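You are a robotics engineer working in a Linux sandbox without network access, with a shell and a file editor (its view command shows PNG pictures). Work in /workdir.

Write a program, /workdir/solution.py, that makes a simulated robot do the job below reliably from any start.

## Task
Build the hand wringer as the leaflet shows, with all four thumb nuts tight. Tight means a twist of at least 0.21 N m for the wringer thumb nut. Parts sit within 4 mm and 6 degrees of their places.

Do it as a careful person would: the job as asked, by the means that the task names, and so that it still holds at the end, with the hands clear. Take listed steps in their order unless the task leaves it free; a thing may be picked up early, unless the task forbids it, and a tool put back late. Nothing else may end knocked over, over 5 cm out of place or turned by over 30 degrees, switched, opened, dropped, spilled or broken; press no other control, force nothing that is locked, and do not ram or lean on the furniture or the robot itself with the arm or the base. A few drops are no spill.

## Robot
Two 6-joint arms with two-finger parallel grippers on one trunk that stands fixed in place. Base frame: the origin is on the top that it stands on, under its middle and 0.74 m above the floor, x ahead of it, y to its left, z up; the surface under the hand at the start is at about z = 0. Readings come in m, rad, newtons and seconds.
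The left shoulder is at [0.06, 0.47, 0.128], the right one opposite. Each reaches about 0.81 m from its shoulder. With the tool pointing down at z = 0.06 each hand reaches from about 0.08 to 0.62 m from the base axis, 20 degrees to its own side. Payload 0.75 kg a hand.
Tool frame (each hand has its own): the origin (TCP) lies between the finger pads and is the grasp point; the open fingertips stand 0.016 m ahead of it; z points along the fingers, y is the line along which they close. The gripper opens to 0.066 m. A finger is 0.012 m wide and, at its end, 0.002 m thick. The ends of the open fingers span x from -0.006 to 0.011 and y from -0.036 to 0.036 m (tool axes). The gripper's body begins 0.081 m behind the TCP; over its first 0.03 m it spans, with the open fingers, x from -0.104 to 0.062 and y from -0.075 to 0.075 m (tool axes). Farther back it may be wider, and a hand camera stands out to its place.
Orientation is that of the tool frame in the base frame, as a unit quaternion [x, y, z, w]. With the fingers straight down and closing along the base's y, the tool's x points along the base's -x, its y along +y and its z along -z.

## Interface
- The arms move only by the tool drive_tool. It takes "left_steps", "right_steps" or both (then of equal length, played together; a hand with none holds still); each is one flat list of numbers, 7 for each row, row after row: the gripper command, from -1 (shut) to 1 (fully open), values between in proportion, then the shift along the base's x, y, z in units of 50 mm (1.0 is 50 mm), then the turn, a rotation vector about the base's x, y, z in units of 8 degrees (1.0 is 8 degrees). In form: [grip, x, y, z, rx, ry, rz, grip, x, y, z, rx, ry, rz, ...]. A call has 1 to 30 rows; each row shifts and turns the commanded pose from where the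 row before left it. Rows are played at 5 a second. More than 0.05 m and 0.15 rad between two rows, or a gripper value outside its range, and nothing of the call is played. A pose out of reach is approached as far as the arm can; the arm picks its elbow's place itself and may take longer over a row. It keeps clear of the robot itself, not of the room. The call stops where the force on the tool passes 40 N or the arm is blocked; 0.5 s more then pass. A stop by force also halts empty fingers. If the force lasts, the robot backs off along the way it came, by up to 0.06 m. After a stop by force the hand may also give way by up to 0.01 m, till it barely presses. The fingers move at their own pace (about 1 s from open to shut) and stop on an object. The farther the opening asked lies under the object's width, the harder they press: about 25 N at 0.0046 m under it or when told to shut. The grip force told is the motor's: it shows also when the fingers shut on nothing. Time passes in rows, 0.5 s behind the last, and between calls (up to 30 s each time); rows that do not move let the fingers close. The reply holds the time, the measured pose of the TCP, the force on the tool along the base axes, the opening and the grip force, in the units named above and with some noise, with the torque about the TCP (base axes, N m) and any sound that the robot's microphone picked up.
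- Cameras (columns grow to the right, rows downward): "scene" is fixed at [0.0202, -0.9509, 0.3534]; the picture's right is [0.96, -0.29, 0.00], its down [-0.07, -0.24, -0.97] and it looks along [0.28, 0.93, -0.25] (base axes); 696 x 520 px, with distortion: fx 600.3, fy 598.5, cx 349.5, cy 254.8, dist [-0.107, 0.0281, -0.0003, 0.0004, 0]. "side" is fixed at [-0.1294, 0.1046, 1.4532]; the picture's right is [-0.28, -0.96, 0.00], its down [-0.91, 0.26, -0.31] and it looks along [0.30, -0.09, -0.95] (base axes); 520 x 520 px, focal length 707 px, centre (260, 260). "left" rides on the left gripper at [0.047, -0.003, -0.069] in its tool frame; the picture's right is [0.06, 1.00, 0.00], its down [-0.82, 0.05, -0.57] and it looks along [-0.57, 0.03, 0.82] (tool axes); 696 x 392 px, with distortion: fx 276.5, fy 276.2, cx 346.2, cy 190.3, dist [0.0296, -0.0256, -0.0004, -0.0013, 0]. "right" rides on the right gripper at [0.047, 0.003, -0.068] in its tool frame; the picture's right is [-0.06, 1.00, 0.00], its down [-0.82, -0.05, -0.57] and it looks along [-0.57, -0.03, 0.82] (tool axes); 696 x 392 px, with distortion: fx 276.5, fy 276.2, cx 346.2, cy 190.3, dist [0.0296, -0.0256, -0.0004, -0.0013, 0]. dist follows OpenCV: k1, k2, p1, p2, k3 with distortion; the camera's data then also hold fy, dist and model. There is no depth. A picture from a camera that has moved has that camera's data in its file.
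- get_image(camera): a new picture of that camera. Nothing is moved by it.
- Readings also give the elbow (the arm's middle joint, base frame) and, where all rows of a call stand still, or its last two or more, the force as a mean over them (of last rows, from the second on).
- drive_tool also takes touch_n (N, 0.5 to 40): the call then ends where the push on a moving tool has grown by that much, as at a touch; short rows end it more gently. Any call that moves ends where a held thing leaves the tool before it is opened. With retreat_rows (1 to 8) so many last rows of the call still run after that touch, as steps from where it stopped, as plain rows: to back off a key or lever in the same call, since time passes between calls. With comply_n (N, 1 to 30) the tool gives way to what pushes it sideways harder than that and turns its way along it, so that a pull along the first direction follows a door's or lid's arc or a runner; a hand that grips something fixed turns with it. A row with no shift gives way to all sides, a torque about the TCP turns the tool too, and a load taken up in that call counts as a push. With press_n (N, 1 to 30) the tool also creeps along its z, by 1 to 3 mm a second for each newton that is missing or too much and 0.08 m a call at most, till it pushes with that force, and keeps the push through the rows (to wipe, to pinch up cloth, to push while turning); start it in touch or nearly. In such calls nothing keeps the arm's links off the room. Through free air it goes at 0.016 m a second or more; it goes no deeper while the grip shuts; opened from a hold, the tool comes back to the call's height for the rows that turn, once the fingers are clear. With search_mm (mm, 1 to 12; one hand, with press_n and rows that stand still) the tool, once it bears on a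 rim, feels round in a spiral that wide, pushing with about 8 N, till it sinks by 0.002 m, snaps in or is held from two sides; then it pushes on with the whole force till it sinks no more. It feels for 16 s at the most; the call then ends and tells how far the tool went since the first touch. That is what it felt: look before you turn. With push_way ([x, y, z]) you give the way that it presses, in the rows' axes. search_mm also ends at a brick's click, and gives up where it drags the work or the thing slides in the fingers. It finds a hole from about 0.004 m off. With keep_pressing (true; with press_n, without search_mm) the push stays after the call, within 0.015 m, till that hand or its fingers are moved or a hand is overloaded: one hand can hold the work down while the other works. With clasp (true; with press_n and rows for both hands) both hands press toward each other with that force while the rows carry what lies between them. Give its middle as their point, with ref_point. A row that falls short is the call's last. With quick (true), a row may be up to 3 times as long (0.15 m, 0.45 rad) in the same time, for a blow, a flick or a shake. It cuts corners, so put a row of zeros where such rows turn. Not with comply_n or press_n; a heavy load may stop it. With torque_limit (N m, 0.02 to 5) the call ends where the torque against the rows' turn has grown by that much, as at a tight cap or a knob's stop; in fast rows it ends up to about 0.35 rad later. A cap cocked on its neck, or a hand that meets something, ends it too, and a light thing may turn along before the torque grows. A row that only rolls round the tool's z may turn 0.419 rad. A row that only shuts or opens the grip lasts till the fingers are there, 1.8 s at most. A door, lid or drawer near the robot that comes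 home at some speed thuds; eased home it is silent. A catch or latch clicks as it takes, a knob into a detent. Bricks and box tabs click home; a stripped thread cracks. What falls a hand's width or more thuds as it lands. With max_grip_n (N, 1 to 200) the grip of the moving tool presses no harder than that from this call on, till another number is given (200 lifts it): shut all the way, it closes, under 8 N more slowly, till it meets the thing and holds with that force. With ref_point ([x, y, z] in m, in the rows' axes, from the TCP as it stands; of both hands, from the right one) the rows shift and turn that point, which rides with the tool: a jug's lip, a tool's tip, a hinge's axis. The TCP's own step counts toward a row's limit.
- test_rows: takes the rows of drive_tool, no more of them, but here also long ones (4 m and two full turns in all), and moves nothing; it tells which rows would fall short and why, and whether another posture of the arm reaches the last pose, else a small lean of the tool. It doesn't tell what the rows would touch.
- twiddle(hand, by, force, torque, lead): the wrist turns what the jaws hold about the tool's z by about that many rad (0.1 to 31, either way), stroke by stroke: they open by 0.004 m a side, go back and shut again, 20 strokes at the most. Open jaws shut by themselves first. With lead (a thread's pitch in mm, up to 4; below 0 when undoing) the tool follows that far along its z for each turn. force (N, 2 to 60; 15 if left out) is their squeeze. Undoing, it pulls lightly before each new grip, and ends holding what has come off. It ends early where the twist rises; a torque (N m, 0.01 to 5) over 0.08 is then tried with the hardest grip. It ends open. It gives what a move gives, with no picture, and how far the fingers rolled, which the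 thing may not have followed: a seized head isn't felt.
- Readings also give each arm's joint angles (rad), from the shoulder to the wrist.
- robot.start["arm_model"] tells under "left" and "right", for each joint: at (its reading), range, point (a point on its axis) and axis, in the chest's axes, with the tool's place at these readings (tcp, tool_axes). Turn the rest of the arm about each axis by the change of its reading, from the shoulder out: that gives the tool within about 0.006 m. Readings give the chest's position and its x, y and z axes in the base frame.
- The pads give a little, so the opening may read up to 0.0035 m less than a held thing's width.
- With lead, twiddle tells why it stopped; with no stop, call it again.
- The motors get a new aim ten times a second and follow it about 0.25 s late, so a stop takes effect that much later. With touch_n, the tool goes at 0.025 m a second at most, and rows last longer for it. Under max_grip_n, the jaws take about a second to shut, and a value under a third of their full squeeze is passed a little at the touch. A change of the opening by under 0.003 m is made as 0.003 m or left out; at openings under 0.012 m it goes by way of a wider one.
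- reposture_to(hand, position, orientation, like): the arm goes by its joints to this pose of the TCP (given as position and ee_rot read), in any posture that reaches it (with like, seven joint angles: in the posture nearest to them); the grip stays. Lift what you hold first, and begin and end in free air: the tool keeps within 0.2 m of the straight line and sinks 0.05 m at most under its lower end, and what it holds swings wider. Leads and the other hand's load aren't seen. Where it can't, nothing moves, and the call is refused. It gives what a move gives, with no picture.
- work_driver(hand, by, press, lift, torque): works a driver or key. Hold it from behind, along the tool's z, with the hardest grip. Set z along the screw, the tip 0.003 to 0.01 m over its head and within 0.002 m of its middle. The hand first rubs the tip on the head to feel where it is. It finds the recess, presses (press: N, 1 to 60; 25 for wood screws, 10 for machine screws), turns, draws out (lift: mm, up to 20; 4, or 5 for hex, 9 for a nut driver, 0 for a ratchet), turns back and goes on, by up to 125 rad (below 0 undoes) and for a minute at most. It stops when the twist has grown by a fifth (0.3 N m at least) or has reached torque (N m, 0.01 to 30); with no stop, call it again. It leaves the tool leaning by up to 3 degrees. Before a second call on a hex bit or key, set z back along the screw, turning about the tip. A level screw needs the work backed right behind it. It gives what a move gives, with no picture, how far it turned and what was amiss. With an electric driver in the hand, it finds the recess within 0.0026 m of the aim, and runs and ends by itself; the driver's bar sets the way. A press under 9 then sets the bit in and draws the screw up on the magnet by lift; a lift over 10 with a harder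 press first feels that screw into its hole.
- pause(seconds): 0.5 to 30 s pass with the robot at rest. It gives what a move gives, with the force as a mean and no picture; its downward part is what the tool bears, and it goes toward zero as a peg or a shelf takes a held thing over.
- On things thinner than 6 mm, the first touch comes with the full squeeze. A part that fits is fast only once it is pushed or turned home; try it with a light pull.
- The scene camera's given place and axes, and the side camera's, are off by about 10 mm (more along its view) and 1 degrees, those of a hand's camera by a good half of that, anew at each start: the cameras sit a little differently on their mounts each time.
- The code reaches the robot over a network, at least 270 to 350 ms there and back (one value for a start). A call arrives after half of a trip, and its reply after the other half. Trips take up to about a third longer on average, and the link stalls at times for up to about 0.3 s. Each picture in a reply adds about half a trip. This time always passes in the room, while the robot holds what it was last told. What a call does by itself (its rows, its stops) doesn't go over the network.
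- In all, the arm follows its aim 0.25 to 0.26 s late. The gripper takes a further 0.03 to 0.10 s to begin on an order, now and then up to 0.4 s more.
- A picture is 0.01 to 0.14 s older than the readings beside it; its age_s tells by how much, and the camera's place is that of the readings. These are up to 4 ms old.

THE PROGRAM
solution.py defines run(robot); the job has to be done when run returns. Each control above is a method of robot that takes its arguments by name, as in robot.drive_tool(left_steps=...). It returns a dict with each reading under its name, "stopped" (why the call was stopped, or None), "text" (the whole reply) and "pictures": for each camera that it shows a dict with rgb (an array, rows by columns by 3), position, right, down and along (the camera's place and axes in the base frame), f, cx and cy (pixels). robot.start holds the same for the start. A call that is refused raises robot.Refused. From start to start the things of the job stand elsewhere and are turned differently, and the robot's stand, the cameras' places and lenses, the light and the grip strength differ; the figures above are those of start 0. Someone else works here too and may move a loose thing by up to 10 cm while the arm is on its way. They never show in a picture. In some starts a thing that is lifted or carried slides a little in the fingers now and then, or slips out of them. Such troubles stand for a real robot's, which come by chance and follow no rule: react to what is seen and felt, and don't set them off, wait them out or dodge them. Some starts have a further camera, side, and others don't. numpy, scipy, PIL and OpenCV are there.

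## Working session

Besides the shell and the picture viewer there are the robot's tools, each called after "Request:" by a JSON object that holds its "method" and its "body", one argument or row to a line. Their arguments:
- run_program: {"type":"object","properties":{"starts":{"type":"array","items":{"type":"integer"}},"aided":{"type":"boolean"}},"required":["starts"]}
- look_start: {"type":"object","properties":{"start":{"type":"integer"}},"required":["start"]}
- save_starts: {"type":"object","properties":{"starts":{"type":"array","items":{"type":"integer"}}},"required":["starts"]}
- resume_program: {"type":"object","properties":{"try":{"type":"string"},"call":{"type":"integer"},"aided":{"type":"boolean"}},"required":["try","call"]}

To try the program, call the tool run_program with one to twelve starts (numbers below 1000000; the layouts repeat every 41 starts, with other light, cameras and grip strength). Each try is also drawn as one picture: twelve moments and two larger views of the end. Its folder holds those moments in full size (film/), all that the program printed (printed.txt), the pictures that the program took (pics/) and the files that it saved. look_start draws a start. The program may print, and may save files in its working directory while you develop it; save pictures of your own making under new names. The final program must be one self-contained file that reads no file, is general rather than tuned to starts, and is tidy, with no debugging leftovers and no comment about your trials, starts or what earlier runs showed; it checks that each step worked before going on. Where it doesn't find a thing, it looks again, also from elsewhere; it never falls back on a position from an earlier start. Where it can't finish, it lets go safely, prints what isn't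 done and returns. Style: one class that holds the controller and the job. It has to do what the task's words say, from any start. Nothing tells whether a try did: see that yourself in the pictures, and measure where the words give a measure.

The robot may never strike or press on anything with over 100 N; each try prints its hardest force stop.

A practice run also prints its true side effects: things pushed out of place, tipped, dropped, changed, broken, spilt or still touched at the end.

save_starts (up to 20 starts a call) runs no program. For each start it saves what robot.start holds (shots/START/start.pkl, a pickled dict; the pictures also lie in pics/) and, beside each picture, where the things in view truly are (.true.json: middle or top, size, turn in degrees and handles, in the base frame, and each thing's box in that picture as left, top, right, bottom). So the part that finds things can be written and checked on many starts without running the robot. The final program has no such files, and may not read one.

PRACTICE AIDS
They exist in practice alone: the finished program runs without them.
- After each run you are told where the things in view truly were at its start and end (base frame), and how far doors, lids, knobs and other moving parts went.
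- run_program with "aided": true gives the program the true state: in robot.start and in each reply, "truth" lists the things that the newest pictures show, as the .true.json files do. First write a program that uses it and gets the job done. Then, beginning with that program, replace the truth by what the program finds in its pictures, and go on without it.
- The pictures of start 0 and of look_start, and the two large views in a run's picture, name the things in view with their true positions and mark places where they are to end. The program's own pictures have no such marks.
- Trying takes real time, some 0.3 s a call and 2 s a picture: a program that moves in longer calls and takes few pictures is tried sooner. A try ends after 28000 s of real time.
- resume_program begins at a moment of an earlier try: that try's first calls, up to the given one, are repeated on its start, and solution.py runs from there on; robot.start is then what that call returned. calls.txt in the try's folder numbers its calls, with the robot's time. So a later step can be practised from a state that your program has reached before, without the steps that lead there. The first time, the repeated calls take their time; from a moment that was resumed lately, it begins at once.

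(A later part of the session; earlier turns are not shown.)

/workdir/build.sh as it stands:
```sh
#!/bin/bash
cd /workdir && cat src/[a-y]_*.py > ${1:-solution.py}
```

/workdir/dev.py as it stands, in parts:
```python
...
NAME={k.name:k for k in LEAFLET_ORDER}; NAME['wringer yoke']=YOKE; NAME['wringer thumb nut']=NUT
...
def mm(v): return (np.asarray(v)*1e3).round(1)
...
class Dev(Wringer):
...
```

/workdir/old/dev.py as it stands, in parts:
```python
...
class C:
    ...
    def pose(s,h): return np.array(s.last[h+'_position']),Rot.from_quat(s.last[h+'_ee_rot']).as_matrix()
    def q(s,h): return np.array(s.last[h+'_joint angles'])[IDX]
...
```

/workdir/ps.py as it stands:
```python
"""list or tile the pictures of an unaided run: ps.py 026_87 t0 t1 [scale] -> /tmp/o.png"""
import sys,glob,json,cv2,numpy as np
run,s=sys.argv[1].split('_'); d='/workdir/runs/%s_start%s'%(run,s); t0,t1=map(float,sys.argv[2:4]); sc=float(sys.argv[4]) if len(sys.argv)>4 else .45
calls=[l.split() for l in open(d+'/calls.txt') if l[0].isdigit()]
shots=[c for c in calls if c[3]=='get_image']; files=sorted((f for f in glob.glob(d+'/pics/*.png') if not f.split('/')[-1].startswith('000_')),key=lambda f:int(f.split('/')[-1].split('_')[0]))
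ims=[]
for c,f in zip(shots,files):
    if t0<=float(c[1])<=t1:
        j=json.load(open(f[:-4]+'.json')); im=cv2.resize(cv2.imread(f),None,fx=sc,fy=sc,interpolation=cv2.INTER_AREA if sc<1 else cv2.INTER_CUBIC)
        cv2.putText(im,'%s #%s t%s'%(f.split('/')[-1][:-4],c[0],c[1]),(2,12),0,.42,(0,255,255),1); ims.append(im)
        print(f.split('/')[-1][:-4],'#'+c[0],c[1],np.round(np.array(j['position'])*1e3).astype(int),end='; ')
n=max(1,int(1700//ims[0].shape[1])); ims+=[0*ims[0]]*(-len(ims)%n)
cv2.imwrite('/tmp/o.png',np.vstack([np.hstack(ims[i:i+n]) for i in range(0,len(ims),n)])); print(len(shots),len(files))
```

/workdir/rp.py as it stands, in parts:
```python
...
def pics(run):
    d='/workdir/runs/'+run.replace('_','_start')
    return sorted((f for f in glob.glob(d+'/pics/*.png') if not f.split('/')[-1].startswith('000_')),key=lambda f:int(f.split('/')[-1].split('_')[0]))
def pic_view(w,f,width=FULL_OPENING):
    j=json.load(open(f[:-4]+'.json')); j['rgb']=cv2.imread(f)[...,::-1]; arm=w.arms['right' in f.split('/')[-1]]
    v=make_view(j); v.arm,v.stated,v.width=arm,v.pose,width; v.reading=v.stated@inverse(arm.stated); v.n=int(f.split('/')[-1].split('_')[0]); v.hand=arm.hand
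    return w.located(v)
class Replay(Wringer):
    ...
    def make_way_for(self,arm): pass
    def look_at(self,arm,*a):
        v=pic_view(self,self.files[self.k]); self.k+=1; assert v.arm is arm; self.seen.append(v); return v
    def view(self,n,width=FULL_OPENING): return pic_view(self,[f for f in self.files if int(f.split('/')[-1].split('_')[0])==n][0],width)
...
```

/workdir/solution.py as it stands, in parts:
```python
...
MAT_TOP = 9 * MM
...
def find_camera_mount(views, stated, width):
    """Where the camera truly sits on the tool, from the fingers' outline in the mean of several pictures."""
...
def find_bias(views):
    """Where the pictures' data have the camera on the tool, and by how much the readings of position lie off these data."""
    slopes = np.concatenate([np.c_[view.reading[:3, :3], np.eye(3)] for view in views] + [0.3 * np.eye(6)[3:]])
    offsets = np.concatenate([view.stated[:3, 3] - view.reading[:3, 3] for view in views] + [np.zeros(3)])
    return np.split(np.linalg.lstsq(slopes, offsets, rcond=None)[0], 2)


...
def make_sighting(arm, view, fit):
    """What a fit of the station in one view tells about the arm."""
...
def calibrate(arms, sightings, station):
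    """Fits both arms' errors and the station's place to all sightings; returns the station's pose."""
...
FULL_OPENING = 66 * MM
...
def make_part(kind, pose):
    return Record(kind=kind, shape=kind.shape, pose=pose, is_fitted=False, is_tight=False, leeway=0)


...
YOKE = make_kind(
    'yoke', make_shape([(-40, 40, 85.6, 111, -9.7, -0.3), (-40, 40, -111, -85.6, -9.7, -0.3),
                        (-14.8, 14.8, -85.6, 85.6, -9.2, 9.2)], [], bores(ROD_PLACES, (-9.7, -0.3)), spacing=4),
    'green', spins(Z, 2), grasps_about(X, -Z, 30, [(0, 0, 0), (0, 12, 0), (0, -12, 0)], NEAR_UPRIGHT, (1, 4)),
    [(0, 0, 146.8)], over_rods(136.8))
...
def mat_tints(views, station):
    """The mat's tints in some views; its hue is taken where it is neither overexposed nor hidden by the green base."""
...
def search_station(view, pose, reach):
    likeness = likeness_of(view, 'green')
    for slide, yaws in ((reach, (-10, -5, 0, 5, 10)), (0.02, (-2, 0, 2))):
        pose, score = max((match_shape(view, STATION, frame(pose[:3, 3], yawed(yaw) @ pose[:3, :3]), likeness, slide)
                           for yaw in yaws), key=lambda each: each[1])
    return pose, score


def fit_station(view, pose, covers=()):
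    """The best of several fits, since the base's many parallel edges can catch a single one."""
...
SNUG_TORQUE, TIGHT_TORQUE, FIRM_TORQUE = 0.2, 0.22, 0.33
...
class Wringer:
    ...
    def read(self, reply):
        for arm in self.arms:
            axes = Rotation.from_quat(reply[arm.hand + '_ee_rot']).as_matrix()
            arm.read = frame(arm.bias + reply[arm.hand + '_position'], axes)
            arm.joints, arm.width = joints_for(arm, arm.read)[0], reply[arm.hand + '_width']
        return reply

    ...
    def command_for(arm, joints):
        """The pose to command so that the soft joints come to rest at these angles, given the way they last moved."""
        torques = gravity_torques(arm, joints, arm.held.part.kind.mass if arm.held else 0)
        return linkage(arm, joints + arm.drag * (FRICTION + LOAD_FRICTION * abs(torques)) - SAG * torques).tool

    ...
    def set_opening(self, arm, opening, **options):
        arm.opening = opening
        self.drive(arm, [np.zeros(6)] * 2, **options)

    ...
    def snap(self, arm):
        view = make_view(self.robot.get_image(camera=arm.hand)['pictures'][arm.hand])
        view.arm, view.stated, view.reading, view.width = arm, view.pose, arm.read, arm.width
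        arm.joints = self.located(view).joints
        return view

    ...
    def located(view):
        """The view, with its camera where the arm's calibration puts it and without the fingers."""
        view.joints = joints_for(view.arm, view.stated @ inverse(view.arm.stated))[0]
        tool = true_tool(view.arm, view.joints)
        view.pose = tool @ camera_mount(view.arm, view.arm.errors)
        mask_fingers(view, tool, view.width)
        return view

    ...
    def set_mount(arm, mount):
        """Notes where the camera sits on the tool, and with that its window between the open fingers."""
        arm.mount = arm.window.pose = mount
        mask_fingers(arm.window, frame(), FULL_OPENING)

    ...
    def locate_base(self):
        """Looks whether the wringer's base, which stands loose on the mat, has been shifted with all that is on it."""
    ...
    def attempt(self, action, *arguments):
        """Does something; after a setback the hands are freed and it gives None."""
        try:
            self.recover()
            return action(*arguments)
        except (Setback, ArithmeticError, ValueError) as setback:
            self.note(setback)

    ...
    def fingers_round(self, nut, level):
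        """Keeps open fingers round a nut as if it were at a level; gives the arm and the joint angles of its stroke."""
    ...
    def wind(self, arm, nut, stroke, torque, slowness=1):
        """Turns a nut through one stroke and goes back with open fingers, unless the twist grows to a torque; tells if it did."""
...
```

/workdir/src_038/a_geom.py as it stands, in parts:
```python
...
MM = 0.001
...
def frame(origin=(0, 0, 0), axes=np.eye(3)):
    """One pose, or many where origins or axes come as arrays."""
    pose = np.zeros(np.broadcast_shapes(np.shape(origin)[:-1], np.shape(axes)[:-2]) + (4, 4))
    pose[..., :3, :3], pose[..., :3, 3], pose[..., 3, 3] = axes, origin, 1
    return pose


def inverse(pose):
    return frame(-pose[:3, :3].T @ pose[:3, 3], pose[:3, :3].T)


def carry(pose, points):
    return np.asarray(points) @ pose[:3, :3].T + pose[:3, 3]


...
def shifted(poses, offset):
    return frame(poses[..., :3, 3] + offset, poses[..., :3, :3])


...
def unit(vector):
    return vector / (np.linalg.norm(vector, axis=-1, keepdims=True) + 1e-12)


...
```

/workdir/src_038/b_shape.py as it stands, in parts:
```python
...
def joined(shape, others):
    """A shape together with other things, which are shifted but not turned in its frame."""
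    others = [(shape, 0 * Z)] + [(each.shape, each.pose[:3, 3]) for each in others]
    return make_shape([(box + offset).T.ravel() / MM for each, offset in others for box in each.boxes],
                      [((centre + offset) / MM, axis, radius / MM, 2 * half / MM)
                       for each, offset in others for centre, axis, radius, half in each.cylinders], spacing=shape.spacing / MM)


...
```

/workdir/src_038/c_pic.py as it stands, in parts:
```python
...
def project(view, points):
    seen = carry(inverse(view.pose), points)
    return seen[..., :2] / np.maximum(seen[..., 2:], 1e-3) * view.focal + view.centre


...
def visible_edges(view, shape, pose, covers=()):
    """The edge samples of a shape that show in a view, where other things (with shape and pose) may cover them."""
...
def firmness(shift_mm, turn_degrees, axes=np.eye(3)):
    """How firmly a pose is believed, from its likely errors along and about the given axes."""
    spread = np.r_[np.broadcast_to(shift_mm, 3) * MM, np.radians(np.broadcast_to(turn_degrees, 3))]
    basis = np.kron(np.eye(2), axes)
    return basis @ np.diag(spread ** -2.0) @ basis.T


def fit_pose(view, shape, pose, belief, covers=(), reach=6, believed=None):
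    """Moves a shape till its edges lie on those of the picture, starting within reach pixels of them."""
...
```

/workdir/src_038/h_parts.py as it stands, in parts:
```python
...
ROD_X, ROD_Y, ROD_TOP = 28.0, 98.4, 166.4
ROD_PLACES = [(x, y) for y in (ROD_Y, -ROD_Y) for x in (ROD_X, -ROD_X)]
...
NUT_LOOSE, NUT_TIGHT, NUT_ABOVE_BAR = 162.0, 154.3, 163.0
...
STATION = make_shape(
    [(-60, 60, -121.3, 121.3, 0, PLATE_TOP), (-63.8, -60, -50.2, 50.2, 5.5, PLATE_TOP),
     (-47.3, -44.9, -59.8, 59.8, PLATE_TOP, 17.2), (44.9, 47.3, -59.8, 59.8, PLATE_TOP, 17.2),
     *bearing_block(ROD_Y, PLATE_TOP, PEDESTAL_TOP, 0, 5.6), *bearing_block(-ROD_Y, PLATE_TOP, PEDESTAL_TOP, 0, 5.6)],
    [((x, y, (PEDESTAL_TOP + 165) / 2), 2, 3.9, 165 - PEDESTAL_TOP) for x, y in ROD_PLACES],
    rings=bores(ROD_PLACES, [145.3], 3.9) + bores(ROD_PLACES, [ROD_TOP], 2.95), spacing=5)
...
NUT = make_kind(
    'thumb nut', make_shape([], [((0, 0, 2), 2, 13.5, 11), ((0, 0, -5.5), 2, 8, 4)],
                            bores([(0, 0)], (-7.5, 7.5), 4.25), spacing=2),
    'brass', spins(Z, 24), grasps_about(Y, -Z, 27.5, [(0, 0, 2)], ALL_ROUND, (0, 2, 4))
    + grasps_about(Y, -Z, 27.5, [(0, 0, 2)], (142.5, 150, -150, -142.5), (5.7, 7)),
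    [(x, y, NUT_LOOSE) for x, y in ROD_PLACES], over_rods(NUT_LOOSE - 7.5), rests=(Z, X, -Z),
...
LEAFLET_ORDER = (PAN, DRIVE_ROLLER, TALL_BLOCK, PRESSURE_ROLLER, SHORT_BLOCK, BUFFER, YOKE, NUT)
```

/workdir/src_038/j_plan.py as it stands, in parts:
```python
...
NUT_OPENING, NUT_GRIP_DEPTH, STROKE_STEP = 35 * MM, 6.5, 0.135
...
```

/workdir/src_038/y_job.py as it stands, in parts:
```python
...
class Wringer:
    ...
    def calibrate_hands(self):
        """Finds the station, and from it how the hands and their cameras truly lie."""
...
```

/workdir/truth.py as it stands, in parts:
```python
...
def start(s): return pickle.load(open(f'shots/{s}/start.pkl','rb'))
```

```bash
cd /workdir; python ps.py 040_146 2200 2230 1.2; sed -n 655,700p solution.py | cut -c1-170; grep -n "^NUT =\|^YOKE =\|^BUFFER =" -A5 solution.py; sed -n 2014,2030p solution.py
```

```text
839_left #777 2203.7 [475 186 221]; 847_left #785 2219.2 [471 185 240]; 849_left #787 2224.5 [367 132 279]; 166 166
ROD_PLACES = [(x, y) for y in (ROD_Y, -ROD_Y) for x in (ROD_X, -ROD_X)]
PLATE_TOP, PEDESTAL_TOP = 14.6, 55.8
NUT_LOOSE, NUT_TIGHT, NUT_ABOVE_BAR = 162.0, 154.3, 163.0
# The pairs of notched blocks that can bear a roller: x, y, half their width, the height of the notch and of the top.
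SUPPORTS = np.array([(-100, 290, 18, 36, 44), (-180, 290, 18, 36, 44), (0, 0, 35, 50.2, 55.8), (0, 0, 35, 91.3, 96.8)]) * MM
CRADLED = frame(SUPPORTS[:2, [0, 1, 3]] + 5 * MM * Z)
PAD = np.array([3, 0, 9]) * MM
FULL_OPENING = 66 * MM


def bearing_block(y, bottom, top, lower_notch, upper_notch):
    return [(-40, -5.8, y - 10, y + 10, bottom, top), (5.8, 40, y - 10, y + 10, bottom, top),
            (-5.8, 5.8, y - 10, y + 10, bottom + lower_notch, top - upper_notch)]


def bores(places, levels, radius=4.6):
    return [((x, y, level), radius) for x, y in places for level in levels]


STATION = make_shape(
    [(-60, 60, -121.3, 121.3, 0, PLATE_TOP), (-63.8, -60, -50.2, 50.2, 5.5, PLATE_TOP),
     (-47.3, -44.9, -59.8, 59.8, PLATE_TOP, 17.2), (44.9, 47.3, -59.8, 59.8, PLATE_TOP, 17.2),
     *bearing_block(ROD_Y, PLATE_TOP, PEDESTAL_TOP, 0, 5.6), *bearing_block(-ROD_Y, PLATE_TOP, PEDESTAL_TOP, 0, 5.6)],
    [((x, y, (PEDESTAL_TOP + 165) / 2), 2, 3.9, 165 - PEDESTAL_TOP) for x, y in ROD_PLACES],
    rings=bores(ROD_PLACES, [145.3], 3.9) + bores(ROD_PLACES, [ROD_TOP], 2.95), spacing=5)
MAT = make_shape([(-235, 100, -430, 430, -9, 0)], spacing=10)
FIXTURES = make_shape([(x - 17, x + 17, y - 7, y + 7, 0, 44) for x in (-180, -100) for y in (194, 386)],
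                      [((-100, -200 - 55 * k, 4), 2, 4, 8) for k in range(4)], spacing=4)
LEAFLET = make_shape([(0, 5, -215, 215, 0, 310)], spacing=30)
LEAFLET_POSE = frame((0.105, 0, -MAT_TOP), turn(Y * np.radians(29.5)))
ROBOT_FEET = make_shape([], [((0, 0, 250), 2, 60, 500)] + [((60, y, z), 2, radius, length) for y in (470, -470)
                                                           for z, radius, length in ((70, 90, 140), (110, 112, 100))], spacing=30)
WALLS = make_shape([(0, 700, 660, 665, 0, 500), (0, 700, -665, -660, 0, 500), (700, 705, -660, 660, 0, 500)], spacing=50)
UNSEEN_CLUTTER = make_shape([(150, 700, -600, 600, 185, 195), (580, 590, -600, 600, 195, 330)], spacing=50)

FINGER = [(-3, 11.5, 0, 4, 10, 16), (-6, 12.5, 0, 7.5, 3, 10), (-9, 14, 0, 12, -7, 3), (-14, 17, 1, 18, -20, -7),
          (-21, 22, 3, 23, -36, -20), (-27, 27, 4, 27, -79, -36)]
PALM = make_shape([(-23, 23, -76, 76, -102, -79), (23, 64, -14, 14, -102, -80), (40, 64, -14, 14, -80, -66),
                   (-104, -60, -22, 22, -135, -104), (-112, -23, -22, 22, -150, -114), (-35, 35, -35, 35, -220, -102)],
                  spacing=50)
PALM_CORNERS = [(64, 14, -66), (-104, 22, -104), (-112, 22, -114)]
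FOREARM = make_shape([], [((0, 0, -140), 2, 40, 340)], spacing=50)


@cache
def fingers_at(width_mm):
794:BUFFER = make_kind(
795-    'rubber buffer',
796-    make_shape([], [((0, 0, 0), 2, 8.9, 17.6), ((0, 0, 0), 2, 4.6, 19.6)], bores([(0, 0)], (-9.8, 9.8)), spacing=2),
797-    'red', spins(Z, 24, X), grasps_about(Y, -Z, 18, [(0, 0, 0)], NEAR_UPRIGHT + (60, -60, 75, -75, 90), (1, 3, 5)),
798-    [(x, y, 126.8) for x, y in ROD_PLACES], over_rods(116.8), squeeze=3.5, squash=0.055, rests=(Z, X), leans=(unit(X + 1.5 * Z),))
799:YOKE = make_kind(
800-    'yoke', make_shape([(-40, 40, 85.6, 111, -9.7, -0.3), (-40, 40, -111, -85.6, -9.7, -0.3),
801-                        (-14.8, 14.8, -85.6, 85.6, -9.2, 9.2)], [], bores(ROD_PLACES, (-9.7, -0.3)), spacing=4),
802-    'green', spins(Z, 2), grasps_about(X, -Z, 30, [(0, 0, 0), (0, 12, 0), (0, -12, 0)], NEAR_UPRIGHT, (1, 4)),
803-    [(0, 0, 146.8)], over_rods(136.8))
804:NUT = make_kind(
805-    'thumb nut', make_shape([], [((0, 0, 2), 2, 13.5, 11), ((0, 0, -5.5), 2, 8, 4)],
806-                            bores([(0, 0)], (-7.5, 7.5), 4.25), spacing=2),
807-    'brass', spins(Z, 24), grasps_about(Y, -Z, 27.5, [(0, 0, 2)], ALL_ROUND, (0, 2, 4))
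808-    + grasps_about(Y, -Z, 27.5, [(0, 0, 2)], (142.5, 150, -150, -142.5), (5.7, 7)),
809-    [(x, y, NUT_LOOSE) for x, y in ROD_PLACES], over_rods(NUT_LOOSE - 7.5), rests=(Z, X, -Z),
    def offset_in(self, view, part, highest=0):
        """How far from its place a view shows a part, which may have caught up to some height; None if it is not there."""
        view.pose = self.base @ inverse(self.base_in(view, STATION, self.fitted(), 0)) @ view.pose
        poses = shifted(part.pose, np.arange(0, highest + MM, 4 * MM)[:, None] * Z)
        fit = fit_mounted(view, part.kind, poses, [each for each in self.stack() if each is not part])
        return None if fit is None else (fit.pose - part.pose)[:3, 3]

    def shows_in_place(self, view, part):
        offset = self.offset_in(view, part)
        return offset is not None and np.linalg.norm(offset) < 3.8 * MM

    def is_in_place(self, arm, part):
        """Looks whether a part that has been let go sits where it belongs, if need be from a second side."""
        return (not part.kind.is_large and self.shows_in_place(self.snap(arm), part)
                or self.shows_in_place(self.look_closely(part, arm), part))

    def has_slid_in(self, kind, place):
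```

View /tmp/o.png

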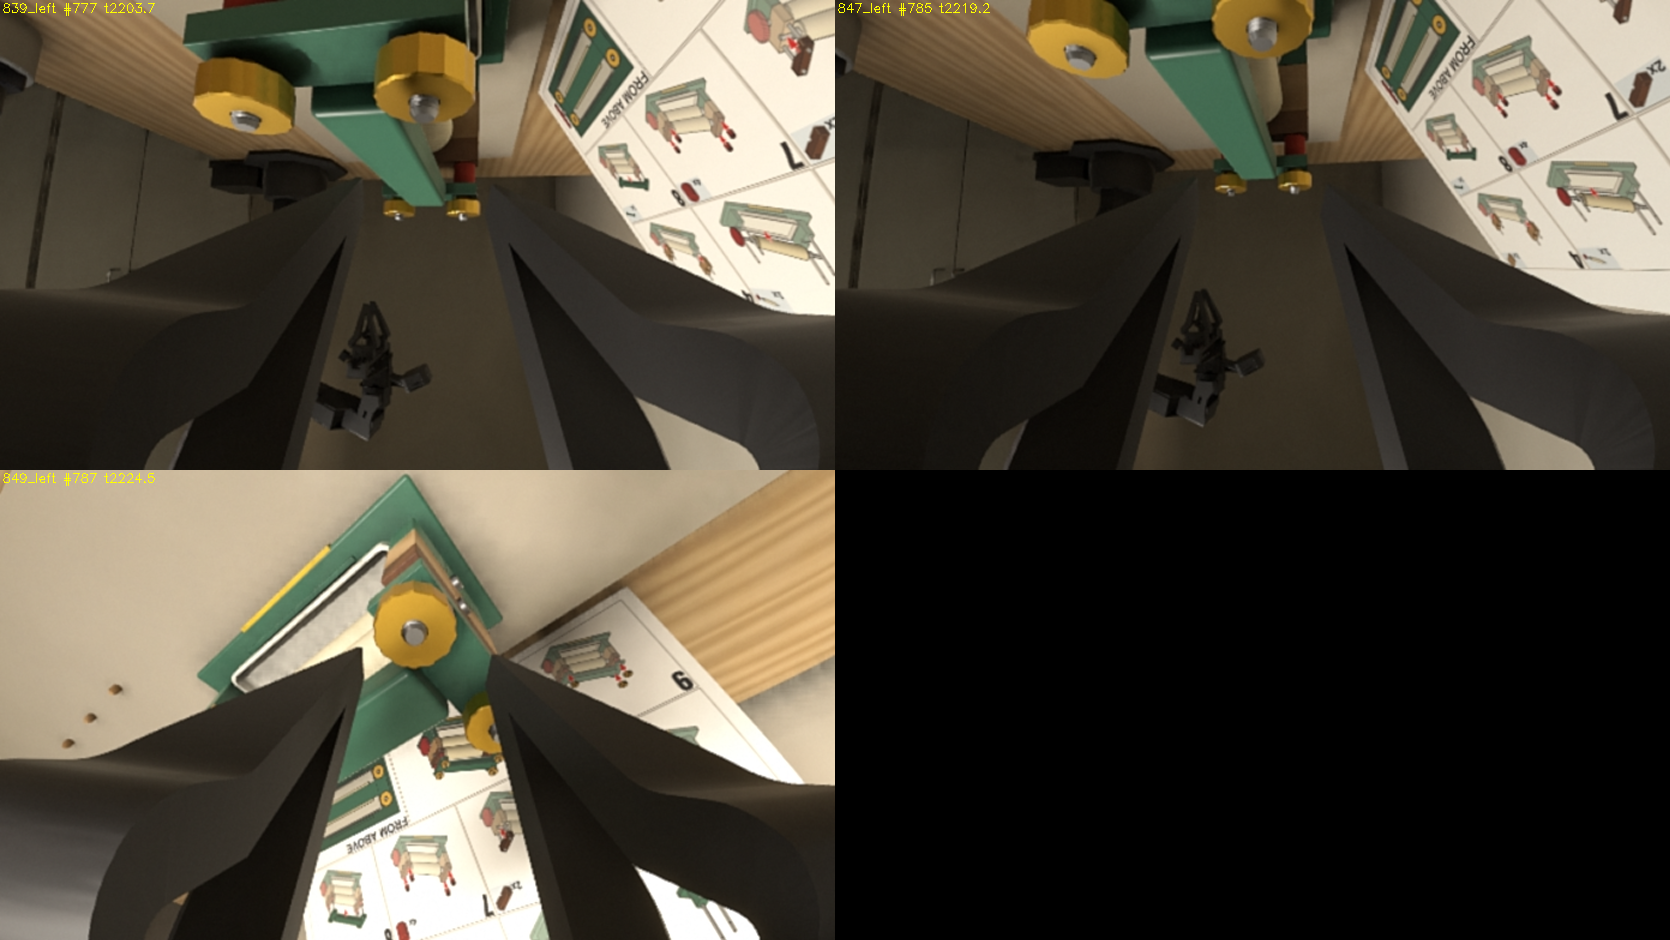

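Request:
{"method": "save_starts", "body": {
  "starts": [141,143,146,148,150,151,152]
}}

```text
shots/141: start.pkl, pics/000_scene.true.json, pics/000_right.true.json, pics/000_left.true.json, pics/000_side.true.json
shots/143: start.pkl, pics/000_scene.true.json, pics/000_right.true.json, pics/000_left.true.json, pics/000_side.true.json
shots/146: start.pkl, pics/000_scene.true.json, pics/000_right.true.json, pics/000_left.true.json, pics/000_side.true.json
shots/148: start.pkl, pics/000_scene.true.json, pics/000_right.true.json, pics/000_left.true.json, pics/000_side.true.json
shots/150: start.pkl, pics/000_scene.true.json, pics/000_right.true.json, pics/000_left.true.json, pics/000_side.true.json
shots/151: start.pkl, pics/000_scene.true.json, pics/000_right.true.json, pics/000_left.true.json, pics/000_side.true.json
shots/152: start.pkl, pics/000_scene.true.json, pics/000_right.true.json, pics/000_left.true.json, pics/000_side.true.json
```

```bash
cd /workdir; cat > /tmp/h1.py <<'E'
import sys; sys.path.insert(0,'/workdir')
from rp import *
np.set_printoptions(suppress=True,linewidth=200)
V={'146':(764,839,847),'151':(783,812,820),'143':(855,895,906),'150':(693,868,893,903),'152':(885,914),'141':(867,901)}
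for s in sys.argv[1:]:
    w=Replay('040_'+s); w.calibrate_hands(); ims=[]
    for n in V[s]:
        v=w.view(n,NUT_OPENING); base=w.station
        parts=[Record(shape=k.shape,pose=p) for k in LEAFLET_ORDER if k is not NUT for p in k.places]
        shape=joined(STATION,parts); nuts=[Record(shape=NUT.shape,pose=base@frame((x*MM,y*MM,NUT_TIGHT*MM))) for x,y in ROD_PLACES]
        for _ in range(2): base=fit_pose(v,shape,base,firmness(3,0.5),nuts,6).pose
        out=[]; dr=[(visible_edges(v,shape,base,nuts).pixels,(0,255,0))]
        for x,y in ROD_PLACES[:2]:
            P=base@frame((x*MM,y*MM,NUT_TIGHT*MM)); best=None
            for dz in (0,1,2):
                f=fit_pose(v,NUT.shape,shifted(P,dz*MM*Z),firmness((.5,.5,2),.5),[Record(shape=shape,pose=base)],5)
                if best is None or f.support>best.support: best=f
            out.append('%s %.2f'%(mm((inverse(P)@best.pose)[:3,3]),best.support)); dr.append((visible_edges(v,NUT.shape,best.pose).pixels,(255,0,0)))
        print(s,n,'rear-left',out[0],'front-left',out[1],flush=True)
        c=project(v,(base@frame((ROD_X*MM,ROD_Y*MM,NUT_TIGHT*MM)))[None,:3,3])[0].astype(int)
        im=cv2.imread([f for f in w.files if f.split('/')[-1].startswith('%d_'%n)][0]); im=cv2.copyMakeBorder(im,80,80,80,80,0)[c[1]+15:c[1]+145,c[0]+15:c[0]+145]
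        im=cv2.resize(im,None,fx=3.2,fy=3.2,interpolation=cv2.INTER_CUBIC); cv2.putText(im,'%s %d'%(s,n),(4,20),0,.6,(0,255,255),2); cv2.imwrite('/tmp/h_%s_%d.png'%(s,n),im)
E
(python /tmp/h1.py 146 143 152 > /tmp/ha.txt 2>&1 & python /tmp/h1.py 151 150 141 > /tmp/hb.txt 2>&1; wait); cat /tmp/ha.txt /tmp/hb.txt
python - <<'E'
import cv2,numpy as np
n=['146_764','146_839','146_847','151_783','151_812','151_820','143_855','143_895','150_693','150_893','150_903','152_914']
I=[cv2.imread('/tmp/h_%s.png'%k) for k in n]
cv2.imwrite('/tmp/o.png',np.vstack([np.hstack(I[i:i+3]) for i in (0,3)]+[np.hstack([I[7],I[9],I[10]])]))
E
```

```text
146 764 rear-left [-0.4 -0.3  1.3] 0.62 front-left [-0.1 -0.3  1. ] 0.64
146 839 rear-left [-0.4 -0.3 -0.1] 0.70 front-left [-0.2 -0.2  1.5] 0.65
146 847 rear-left [-0.5  0.2 -0.4] 0.76 front-left [-0.2  0.1  1.6] 0.75
143 855 rear-left [ 0.2  0.2 -0.5] 0.65 front-left [ 0.3 -0.2 -0. ] 0.23
143 895 rear-left [ 0.5 -0.  -1.3] 0.53 front-left [ 0.3 -0.2 -1.3] 0.62
143 906 rear-left [ 0.   0.  -0.2] 0.27 front-left [0. 0. 0.] 0.00
152 885 rear-left [-0.1 -0.1  1.6] 0.62 front-left [-0.2 -0.1  1.2] 0.55
152 914 rear-left [-0.4  0.   0.1] 0.55 front-left [-0.4  0.1  1.5] 0.58
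151 783 rear-left [-0.3 -0.1  2.2] 0.59 front-left [ 0.1 -0.3  1.1] 0.59
151 812 rear-left [-0.2  0.   0.6] 0.64 front-left [ 0.  -0.3  1.1] 0.60
151 820 rear-left [-0.4  0.1 -0.1] 0.72 front-left [0.2 0.1 0.3] 0.77
150 693 rear-left [ 0.6 -0.6  0.3] 0.68 front-left [ 0.7 -0.7  0.1] 0.63
150 868 rear-left [ 0.9 -0.5 -1.5] 0.69 front-left [ 0.1 -0.1 -1.3] 0.40
150 893 rear-left [ 0.6 -0.1 -1.7] 0.62 front-left [ 0.4 -0.3 -0.6] 0.23
150 903 rear-left [ 0.   0.1 -1. ] 0.29 front-left [ 0.2 -0.1 -2.1] 0.72
141 867 rear-left [-0.1 -0.2  0.8] 0.70 front-left [-0.2  0.1 -0.5] 0.67
141 901 rear-left [-0.1 -0.  -0.9] 0.66 front-left [-0.  -0.1 -0.8] 0.70
```

View /tmp/o.png

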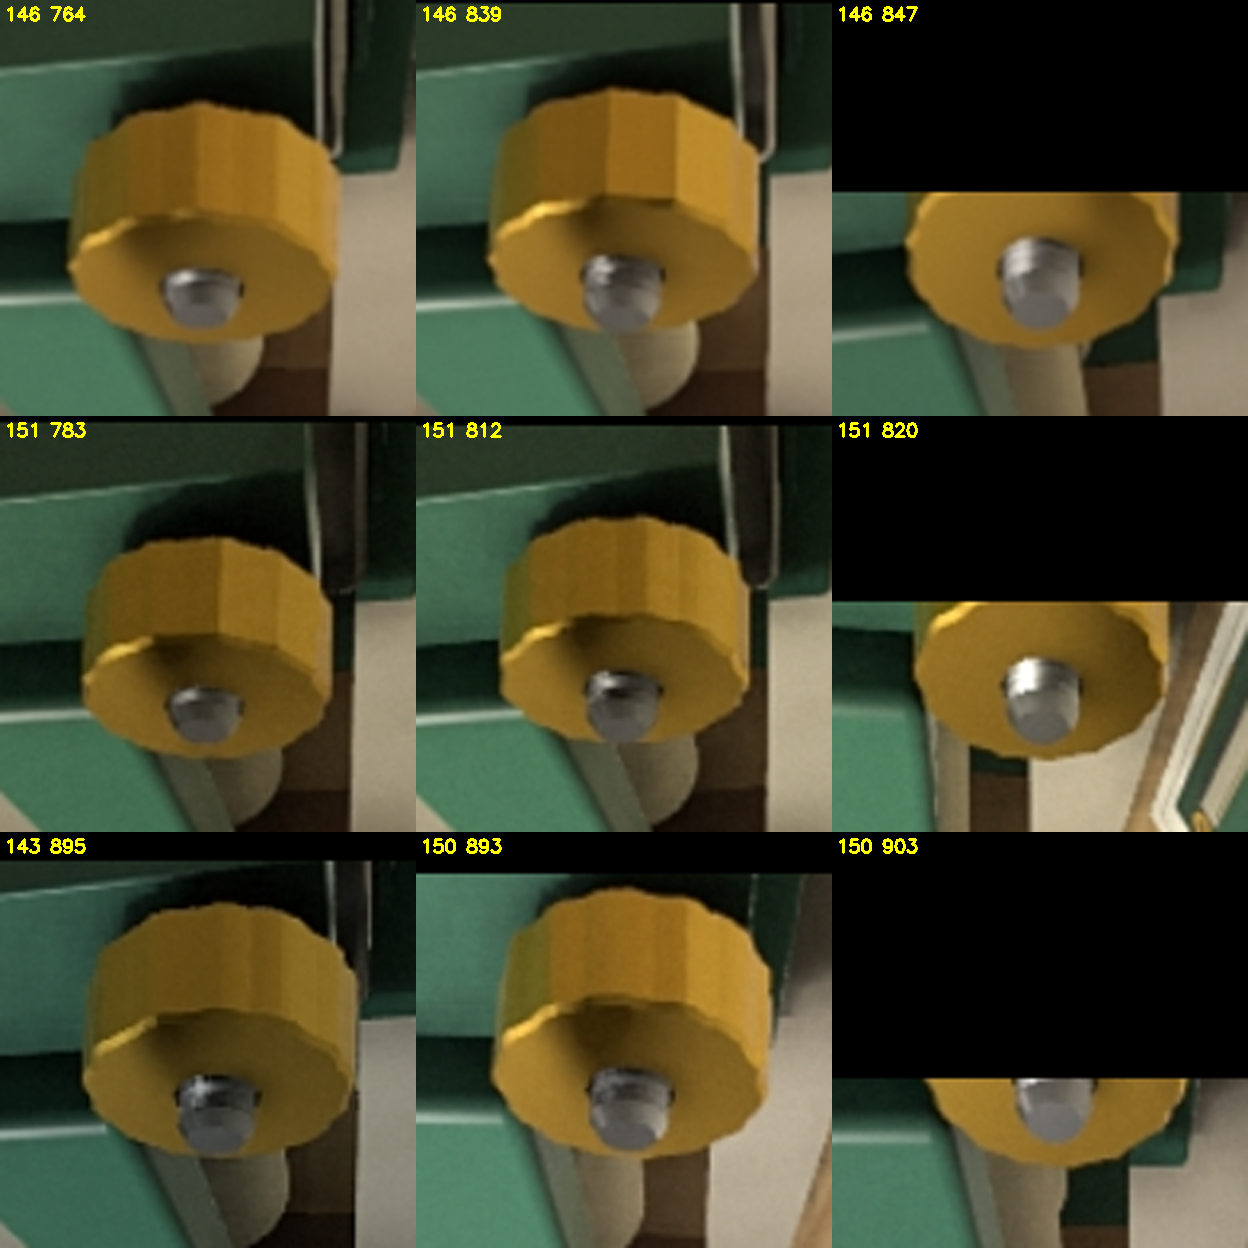

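```bash
cd /workdir; cat > /tmp/h2.py <<'E'
import sys; sys.path.insert(0,'/workdir')
from rp import *
from scipy.optimize import minimize
np.set_printoptions(suppress=True,linewidth=200)
V={'146':(764,839,847),'151':(783,812,820),'143':(855,895),'150':(693,868,893),'152':(885,914,932),'141':(867,901)}
K=6; A=np.linspace(0,2*np.pi,48,endpoint=False)
def ring(r,z): return np.c_[r*np.cos(A),r*np.sin(A),np.full(48,z)]*MM
for s in sys.argv[1:]:
    w=Replay('040_'+s); w.calibrate_hands()
    for n in V[s]:
        v=w.view(n,NUT_OPENING); base=w.station
        f=[f for f in w.files if f.split('/')[-1].startswith('%d_'%n)][0]; j=json.load(open(f[:-4]+'.json'))
        rgb=cv2.undistort(cv2.imread(f),np.array([[j['f'],0,j['cx']],[0,j['fy'],j['cy']],[0,0,1]]),np.array(j['dist'],float)).astype(float)
        parts=[Record(shape=k.shape,pose=p) for k in LEAFLET_ORDER if k is not NUT for p in k.places]; shape=joined(STATION,parts)
        for _ in range(2): base=fit_pose(v,shape,base,firmness(3,0.5),[],6).pose
        out=[]
        for x,y in ROD_PLACES[:2]:
            P=base@frame((x*MM,y*MM,NUT_TIGHT*MM))
            P=max((fit_pose(v,NUT.shape,shifted(P,dz*MM*Z),firmness((1.5,1.5,2),.3),[],5) for dz in (0,1.5)),key=lambda f:f.support).pose
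            c=project(v,carry(P,np.array([[0,0,10*MM]])))[0]; x0,y0=(c-24).round().astype(int)
            if y0<-8 or x0<0: out.append('  -  '); continue
            im=cv2.copyMakeBorder(rgb,30,30,30,30,cv2.BORDER_REPLICATE)[y0+30:y0+78,x0+30:x0+78]
            yel=(im[...,2]-im[...,0])/(im[...,2]+im[...,0]+10)
            def mask(pts):
                m=np.zeros((48*K,48*K),np.uint8); p=(project(v,carry(P,pts))-(x0,y0)+.5)*K-.5
                cv2.fillConvexPoly(m,cv2.convexHull((p*16).round().astype(np.int32)),255,cv2.LINE_AA,4); return m/255.
            def small(m): return cv2.GaussianBlur(cv2.resize(m,(48,48),interpolation=cv2.INTER_AREA),(0,0),.7)
            face=small(mask(ring(12.3,7.5)))>.98
            def cost(q):
                o=np.array([q[0],q[1],0])*MM; top=7.5+q[2]
                m=small(np.maximum(mask(ring(4.2,7.5)+o),mask(np.r_[ring(3.9,7.5),ring(3.9,top-(ROD_TOP-165)),ring(2.95,top)]+o)))
                M=np.c_[m[face],1-m[face]]; r=M@np.linalg.lstsq(M,yel[face],rcond=None)[0]-yel[face]; return (r**2).mean()
            r=minimize(cost,[0,0,5.5],method='Nelder-Mead',options=dict(initial_simplex=[[0,0,5.5],[.5,0,5.5],[0,.5,5.5],[0,0,4.5]],xatol=.01))
            e=np.degrees(np.arcsin(unit(v.pose[:3,3]-P[:3,3])[2]))
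            out.append('%.2f (el %.0f rms %.3f)'%(r.x[2],e,r.fun**.5))
        print(s,n,'rear-left',out[0],'front-left',out[1],flush=True)
E
(python /tmp/h2.py 146 143 152 > /tmp/ha.txt 2>&1 & python /tmp/h2.py 151 150 141 > /tmp/hb.txt 2>&1; wait); cat /tmp/ha.txt /tmp/hb.txt
```

```text
146 764 rear-left 3.27 (el 30 rms 0.035) front-left 3.30 (el 25 rms 0.038)
146 839 rear-left 4.93 (el 31 rms 0.040) front-left 3.33 (el 25 rms 0.037)
146 847 rear-left 5.06 (el 40 rms 0.034) front-left 3.52 (el 33 rms 0.034)
143 855 rear-left 3.17 (el 31 rms 0.037) front-left 9.52 (el 24 rms 0.109)
143 895 rear-left 4.83 (el 32 rms 0.039) front-left 3.96 (el 26 rms 0.045)
152 885 rear-left 3.33 (el 32 rms 0.035) front-left 3.76 (el 26 rms 0.035)
152 914 rear-left 4.88 (el 35 rms 0.044) front-left 3.75 (el 27 rms 0.036)
152 932 rear-left   -   front-left   -  
151 783 rear-left 3.35 (el 30 rms 0.040) front-left 3.95 (el 26 rms 0.045)
151 812 rear-left 4.74 (el 31 rms 0.044) front-left 4.03 (el 26 rms 0.044)
151 820 rear-left 5.07 (el 39 rms 0.035) front-left 4.66 (el 36 rms 0.091)
150 693 rear-left 3.14 (el 33 rms 0.036) front-left 3.03 (el 28 rms 0.034)
150 868 rear-left 4.94 (el 35 rms 0.042) front-left 4.51 (el 29 rms 0.049)
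150 893 rear-left 13.79 (el 33 rms 0.133) front-left 8.99 (el 28 rms 0.101)
141 867 rear-left 3.37 (el 33 rms 0.043) front-left 4.49 (el 31 rms 0.040)
141 901 rear-left 5.05 (el 38 rms 0.040) front-left 4.70 (el 34 rms 0.035)
```

```bash
cd /workdir; python - <<'E'
import cv2,numpy as np
I=[cv2.resize(cv2.imread('runs/040_start146/pics/%d_left.png'%n)[20:260,230:500],None,fx=2,fy=2,interpolation=cv2.INTER_CUBIC) for n in (849,887,899)]
for im,n in zip(I,(849,887,899)): cv2.putText(im,str(n),(4,22),0,.7,(0,255,255),2)
cv2.imwrite('/tmp/o.png',np.hstack(I))
E
```

```text
(no output)
```

View /tmp/o.png

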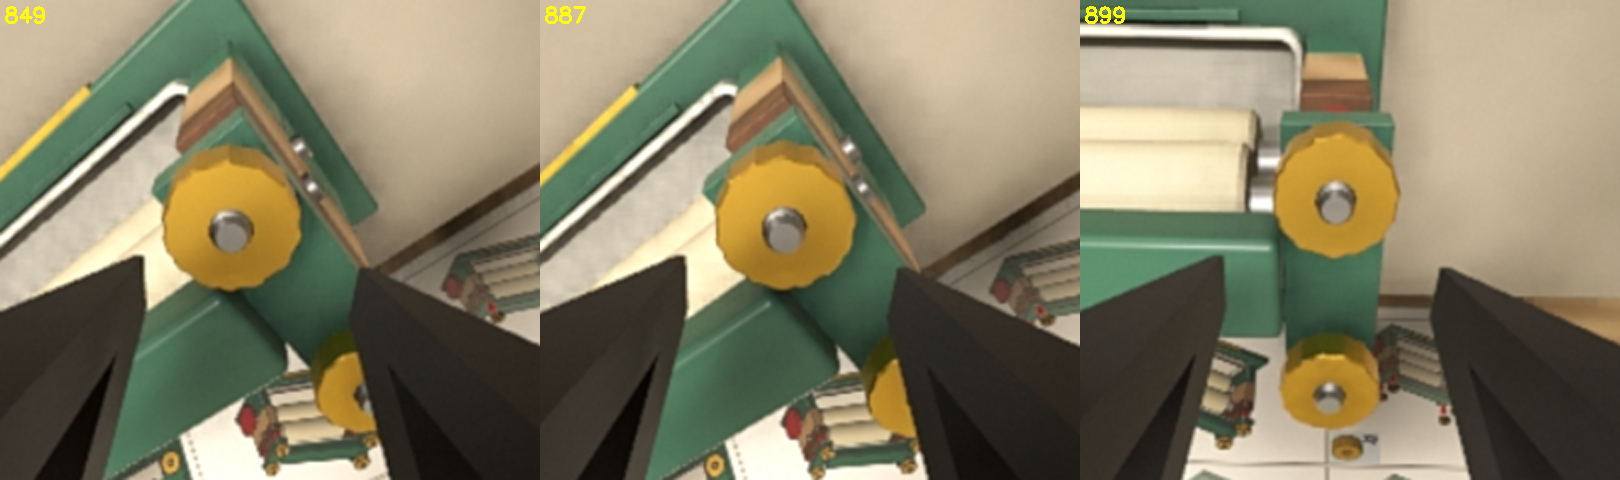

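View /workdir/runs/040_start146/film.png

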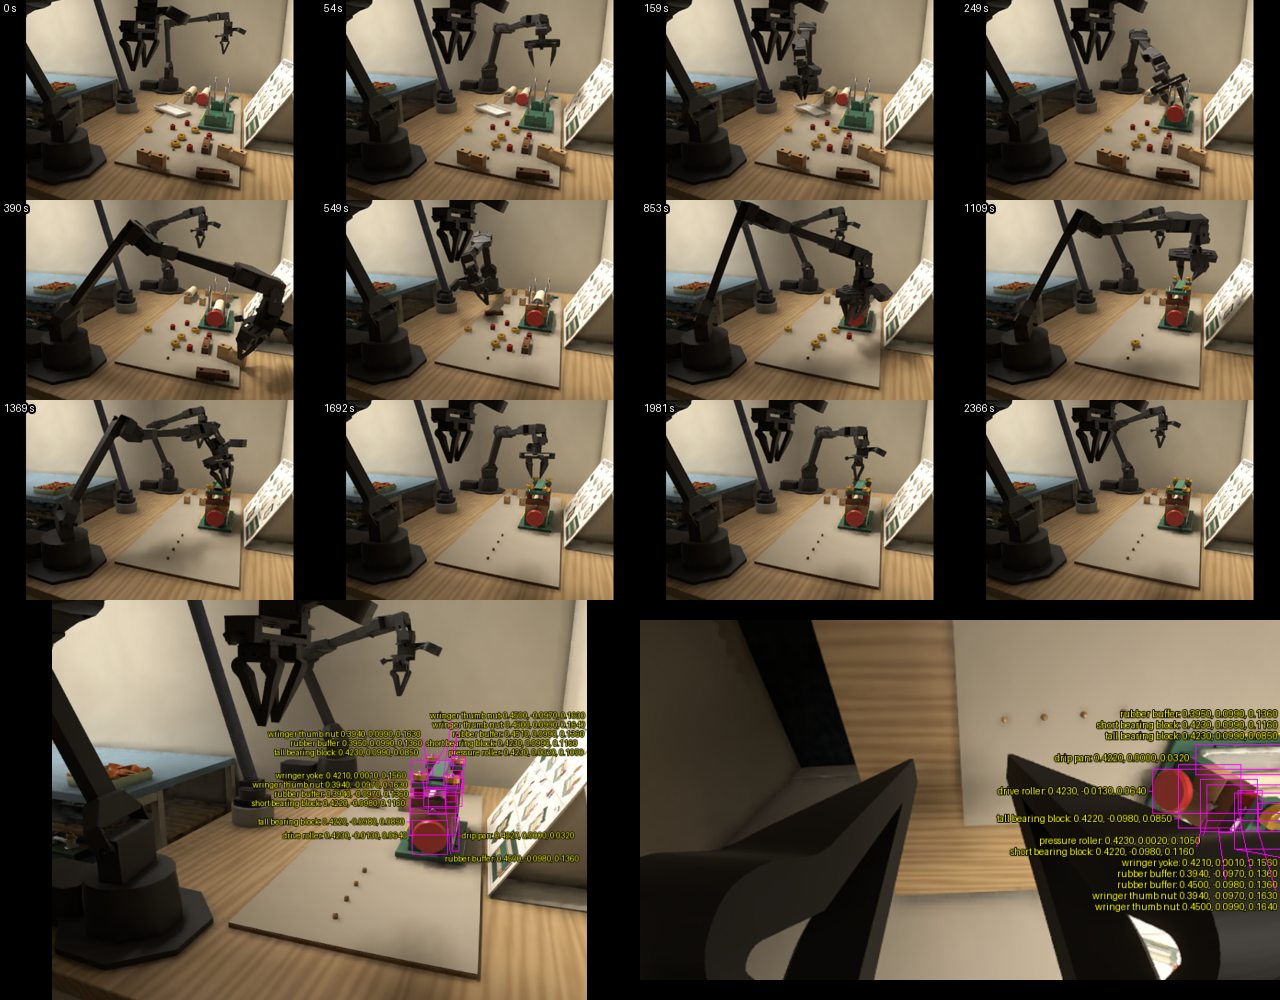

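View /workdir/runs/040_start148/film.png

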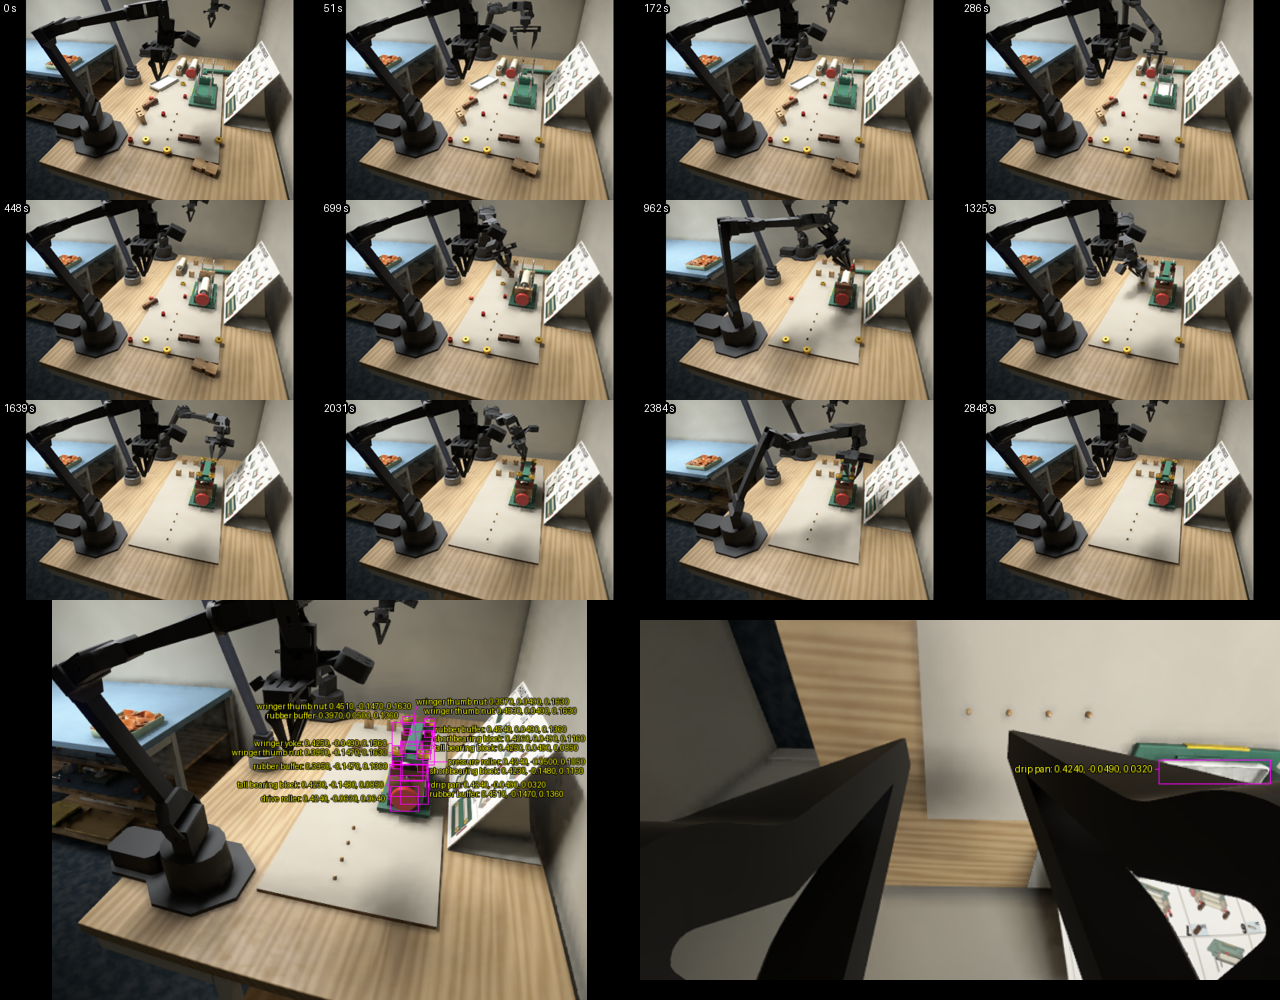

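```bash
cd /workdir; cat > /tmp/sol_probe.py <<'E'
import sys; sys.path.insert(0,'/workdir')
from rp import *
def prepare(robot):
    w=Dev(Record(start=pickle.load(open('/workdir/shots/146/start.pkl','rb')))); w.robot=robot; w.limit=20
    return w
def calibrate_from_old(w):
    w.files=pics('040_146'); views=[pic_view(w,f) for f in w.files[1:13]]
    station=search_station(pic_view(w,w.files[0]),frame((0.4,0,MAT_TOP)),0.2)[0]
    for arm in w.arms: w.set_mount(arm,find_camera_mount([v for v in views if v.arm is arm],arm.stated,FULL_OPENING))
    fits=[fit_station(v,search_station(w.located(v),station,0.04)[0]) for v in views]
    for _ in range(3):
        station=calibrate(w.arms,[make_sighting(v.arm,v,f) for v,f in zip(views,fits)],station)
        fits=[fit_station(w.located(v),station) for v in views]
    w.station=w.base=station
    for arm in w.arms: arm.mat=mat_tints([v for v in views if v.arm is arm],station)
    for k in LEAFLET_ORDER:
        for p in k.places:
            part=make_part(k,station@(frame((*p[:2,3],NUT_TIGHT*MM)) if k is NUT else p)); part.is_fitted=True; part.turned=0; w.parts.append(part)
def state(w,arm,tag):
    w.snap(arm); print(tag,[(tuple(mm(t['centre']).round().astype(int).tolist()),t.get('yaw'),t.get('tilt')) for t in w.truth or [] if NAME.get(t['name']) in (NUT,YOKE)])
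def run(robot):
    try:
        w=prepare(robot); w.read(robot.start)
        for a in w.arms: a.command=w.command_for(a,a.joints); a.opening=NUT_OPENING
        for arm in w.arms[::-1]:
            w.make_way_for(arm); st=frame((0.4235,0,MAT_TOP))
            own=[w.look_at(arm,carry(st,STATION.corners),d,(a,-c*arm.side,-1)) for d,a,c in ((0.3,0,0.4),(0.42,0.7,1.1),(0.4,-0.1,1.3),(0.3,0.5,0.4))]
            arm.stated[:3,3],arm.bias=find_bias([arm.window,*own]); w.set_mount(arm,arm.stated.copy())
        calibrate_from_old(w)
        for a in w.arms: w.set_opening(a,FULL_OPENING); a.command=w.command_for(a,a.joints); a.is_unsure=True
        w.locate_base(); print([(t['name'],t['centre'],t.get('tilt')) for t in w.truth or []])
        for nut in [p for p in w.parts if p.kind is NUT]:
            for torque in (TIGHT_TORQUE,FIRM_TORQUE):
                def probe():
                    with w.fingers_round(nut,NUT_TIGHT) as (arm,stroke):
                        state(w,arm,'before %s'%mm(nut.pose[:2,3])); stop=w.wind(arm,nut,stroke[:8],torque,2)
                        print('  limit',torque,'stopped',stop,'grip',w.last[arm.hand+'_finger_force'])
                    state(w,arm,'after'); return True
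                w.attempt(probe) or w.attempt(probe)
    except Exception: print(traceback.format_exc())
E
cat > /tmp/tp.py <<'E'
exec(open('/tmp/sol_probe.py').read())
w=prepare(None); calibrate_from_old(w); print(mm(w.station[:3,3]),[mm(p.pose[:3,3]) for p in w.parts if p.kind is NUT], [f.split('/')[-1] for f in w.files[:14]])
E
cd /tmp && python /tmp/tp.py; cd /workdir; cmp solution.py old/solution_038.py && cp /tmp/sol_probe.py solution.py; tail -2 runs/040_start146/calls.txt
```

```text
[421.1  -1.9   9. ] [array([449.8,  96.3, 163.3]), array([393.8,  96.7, 163.3]), array([ 448.4, -100.5,  163.3]), array([ 392.4, -100.1,  163.3])] ['004_right.png', '006_right.png', '009_right.png', '011_right.png', '014_right.png', '016_right.png', '019_right.png', '024_left.png', '026_left.png', '029_left.png', '031_left.png', '034_left.png', '036_left.png', '039_left.png']
837 2364.6 s drive_tool
838 2366.2 s drive_tool
```

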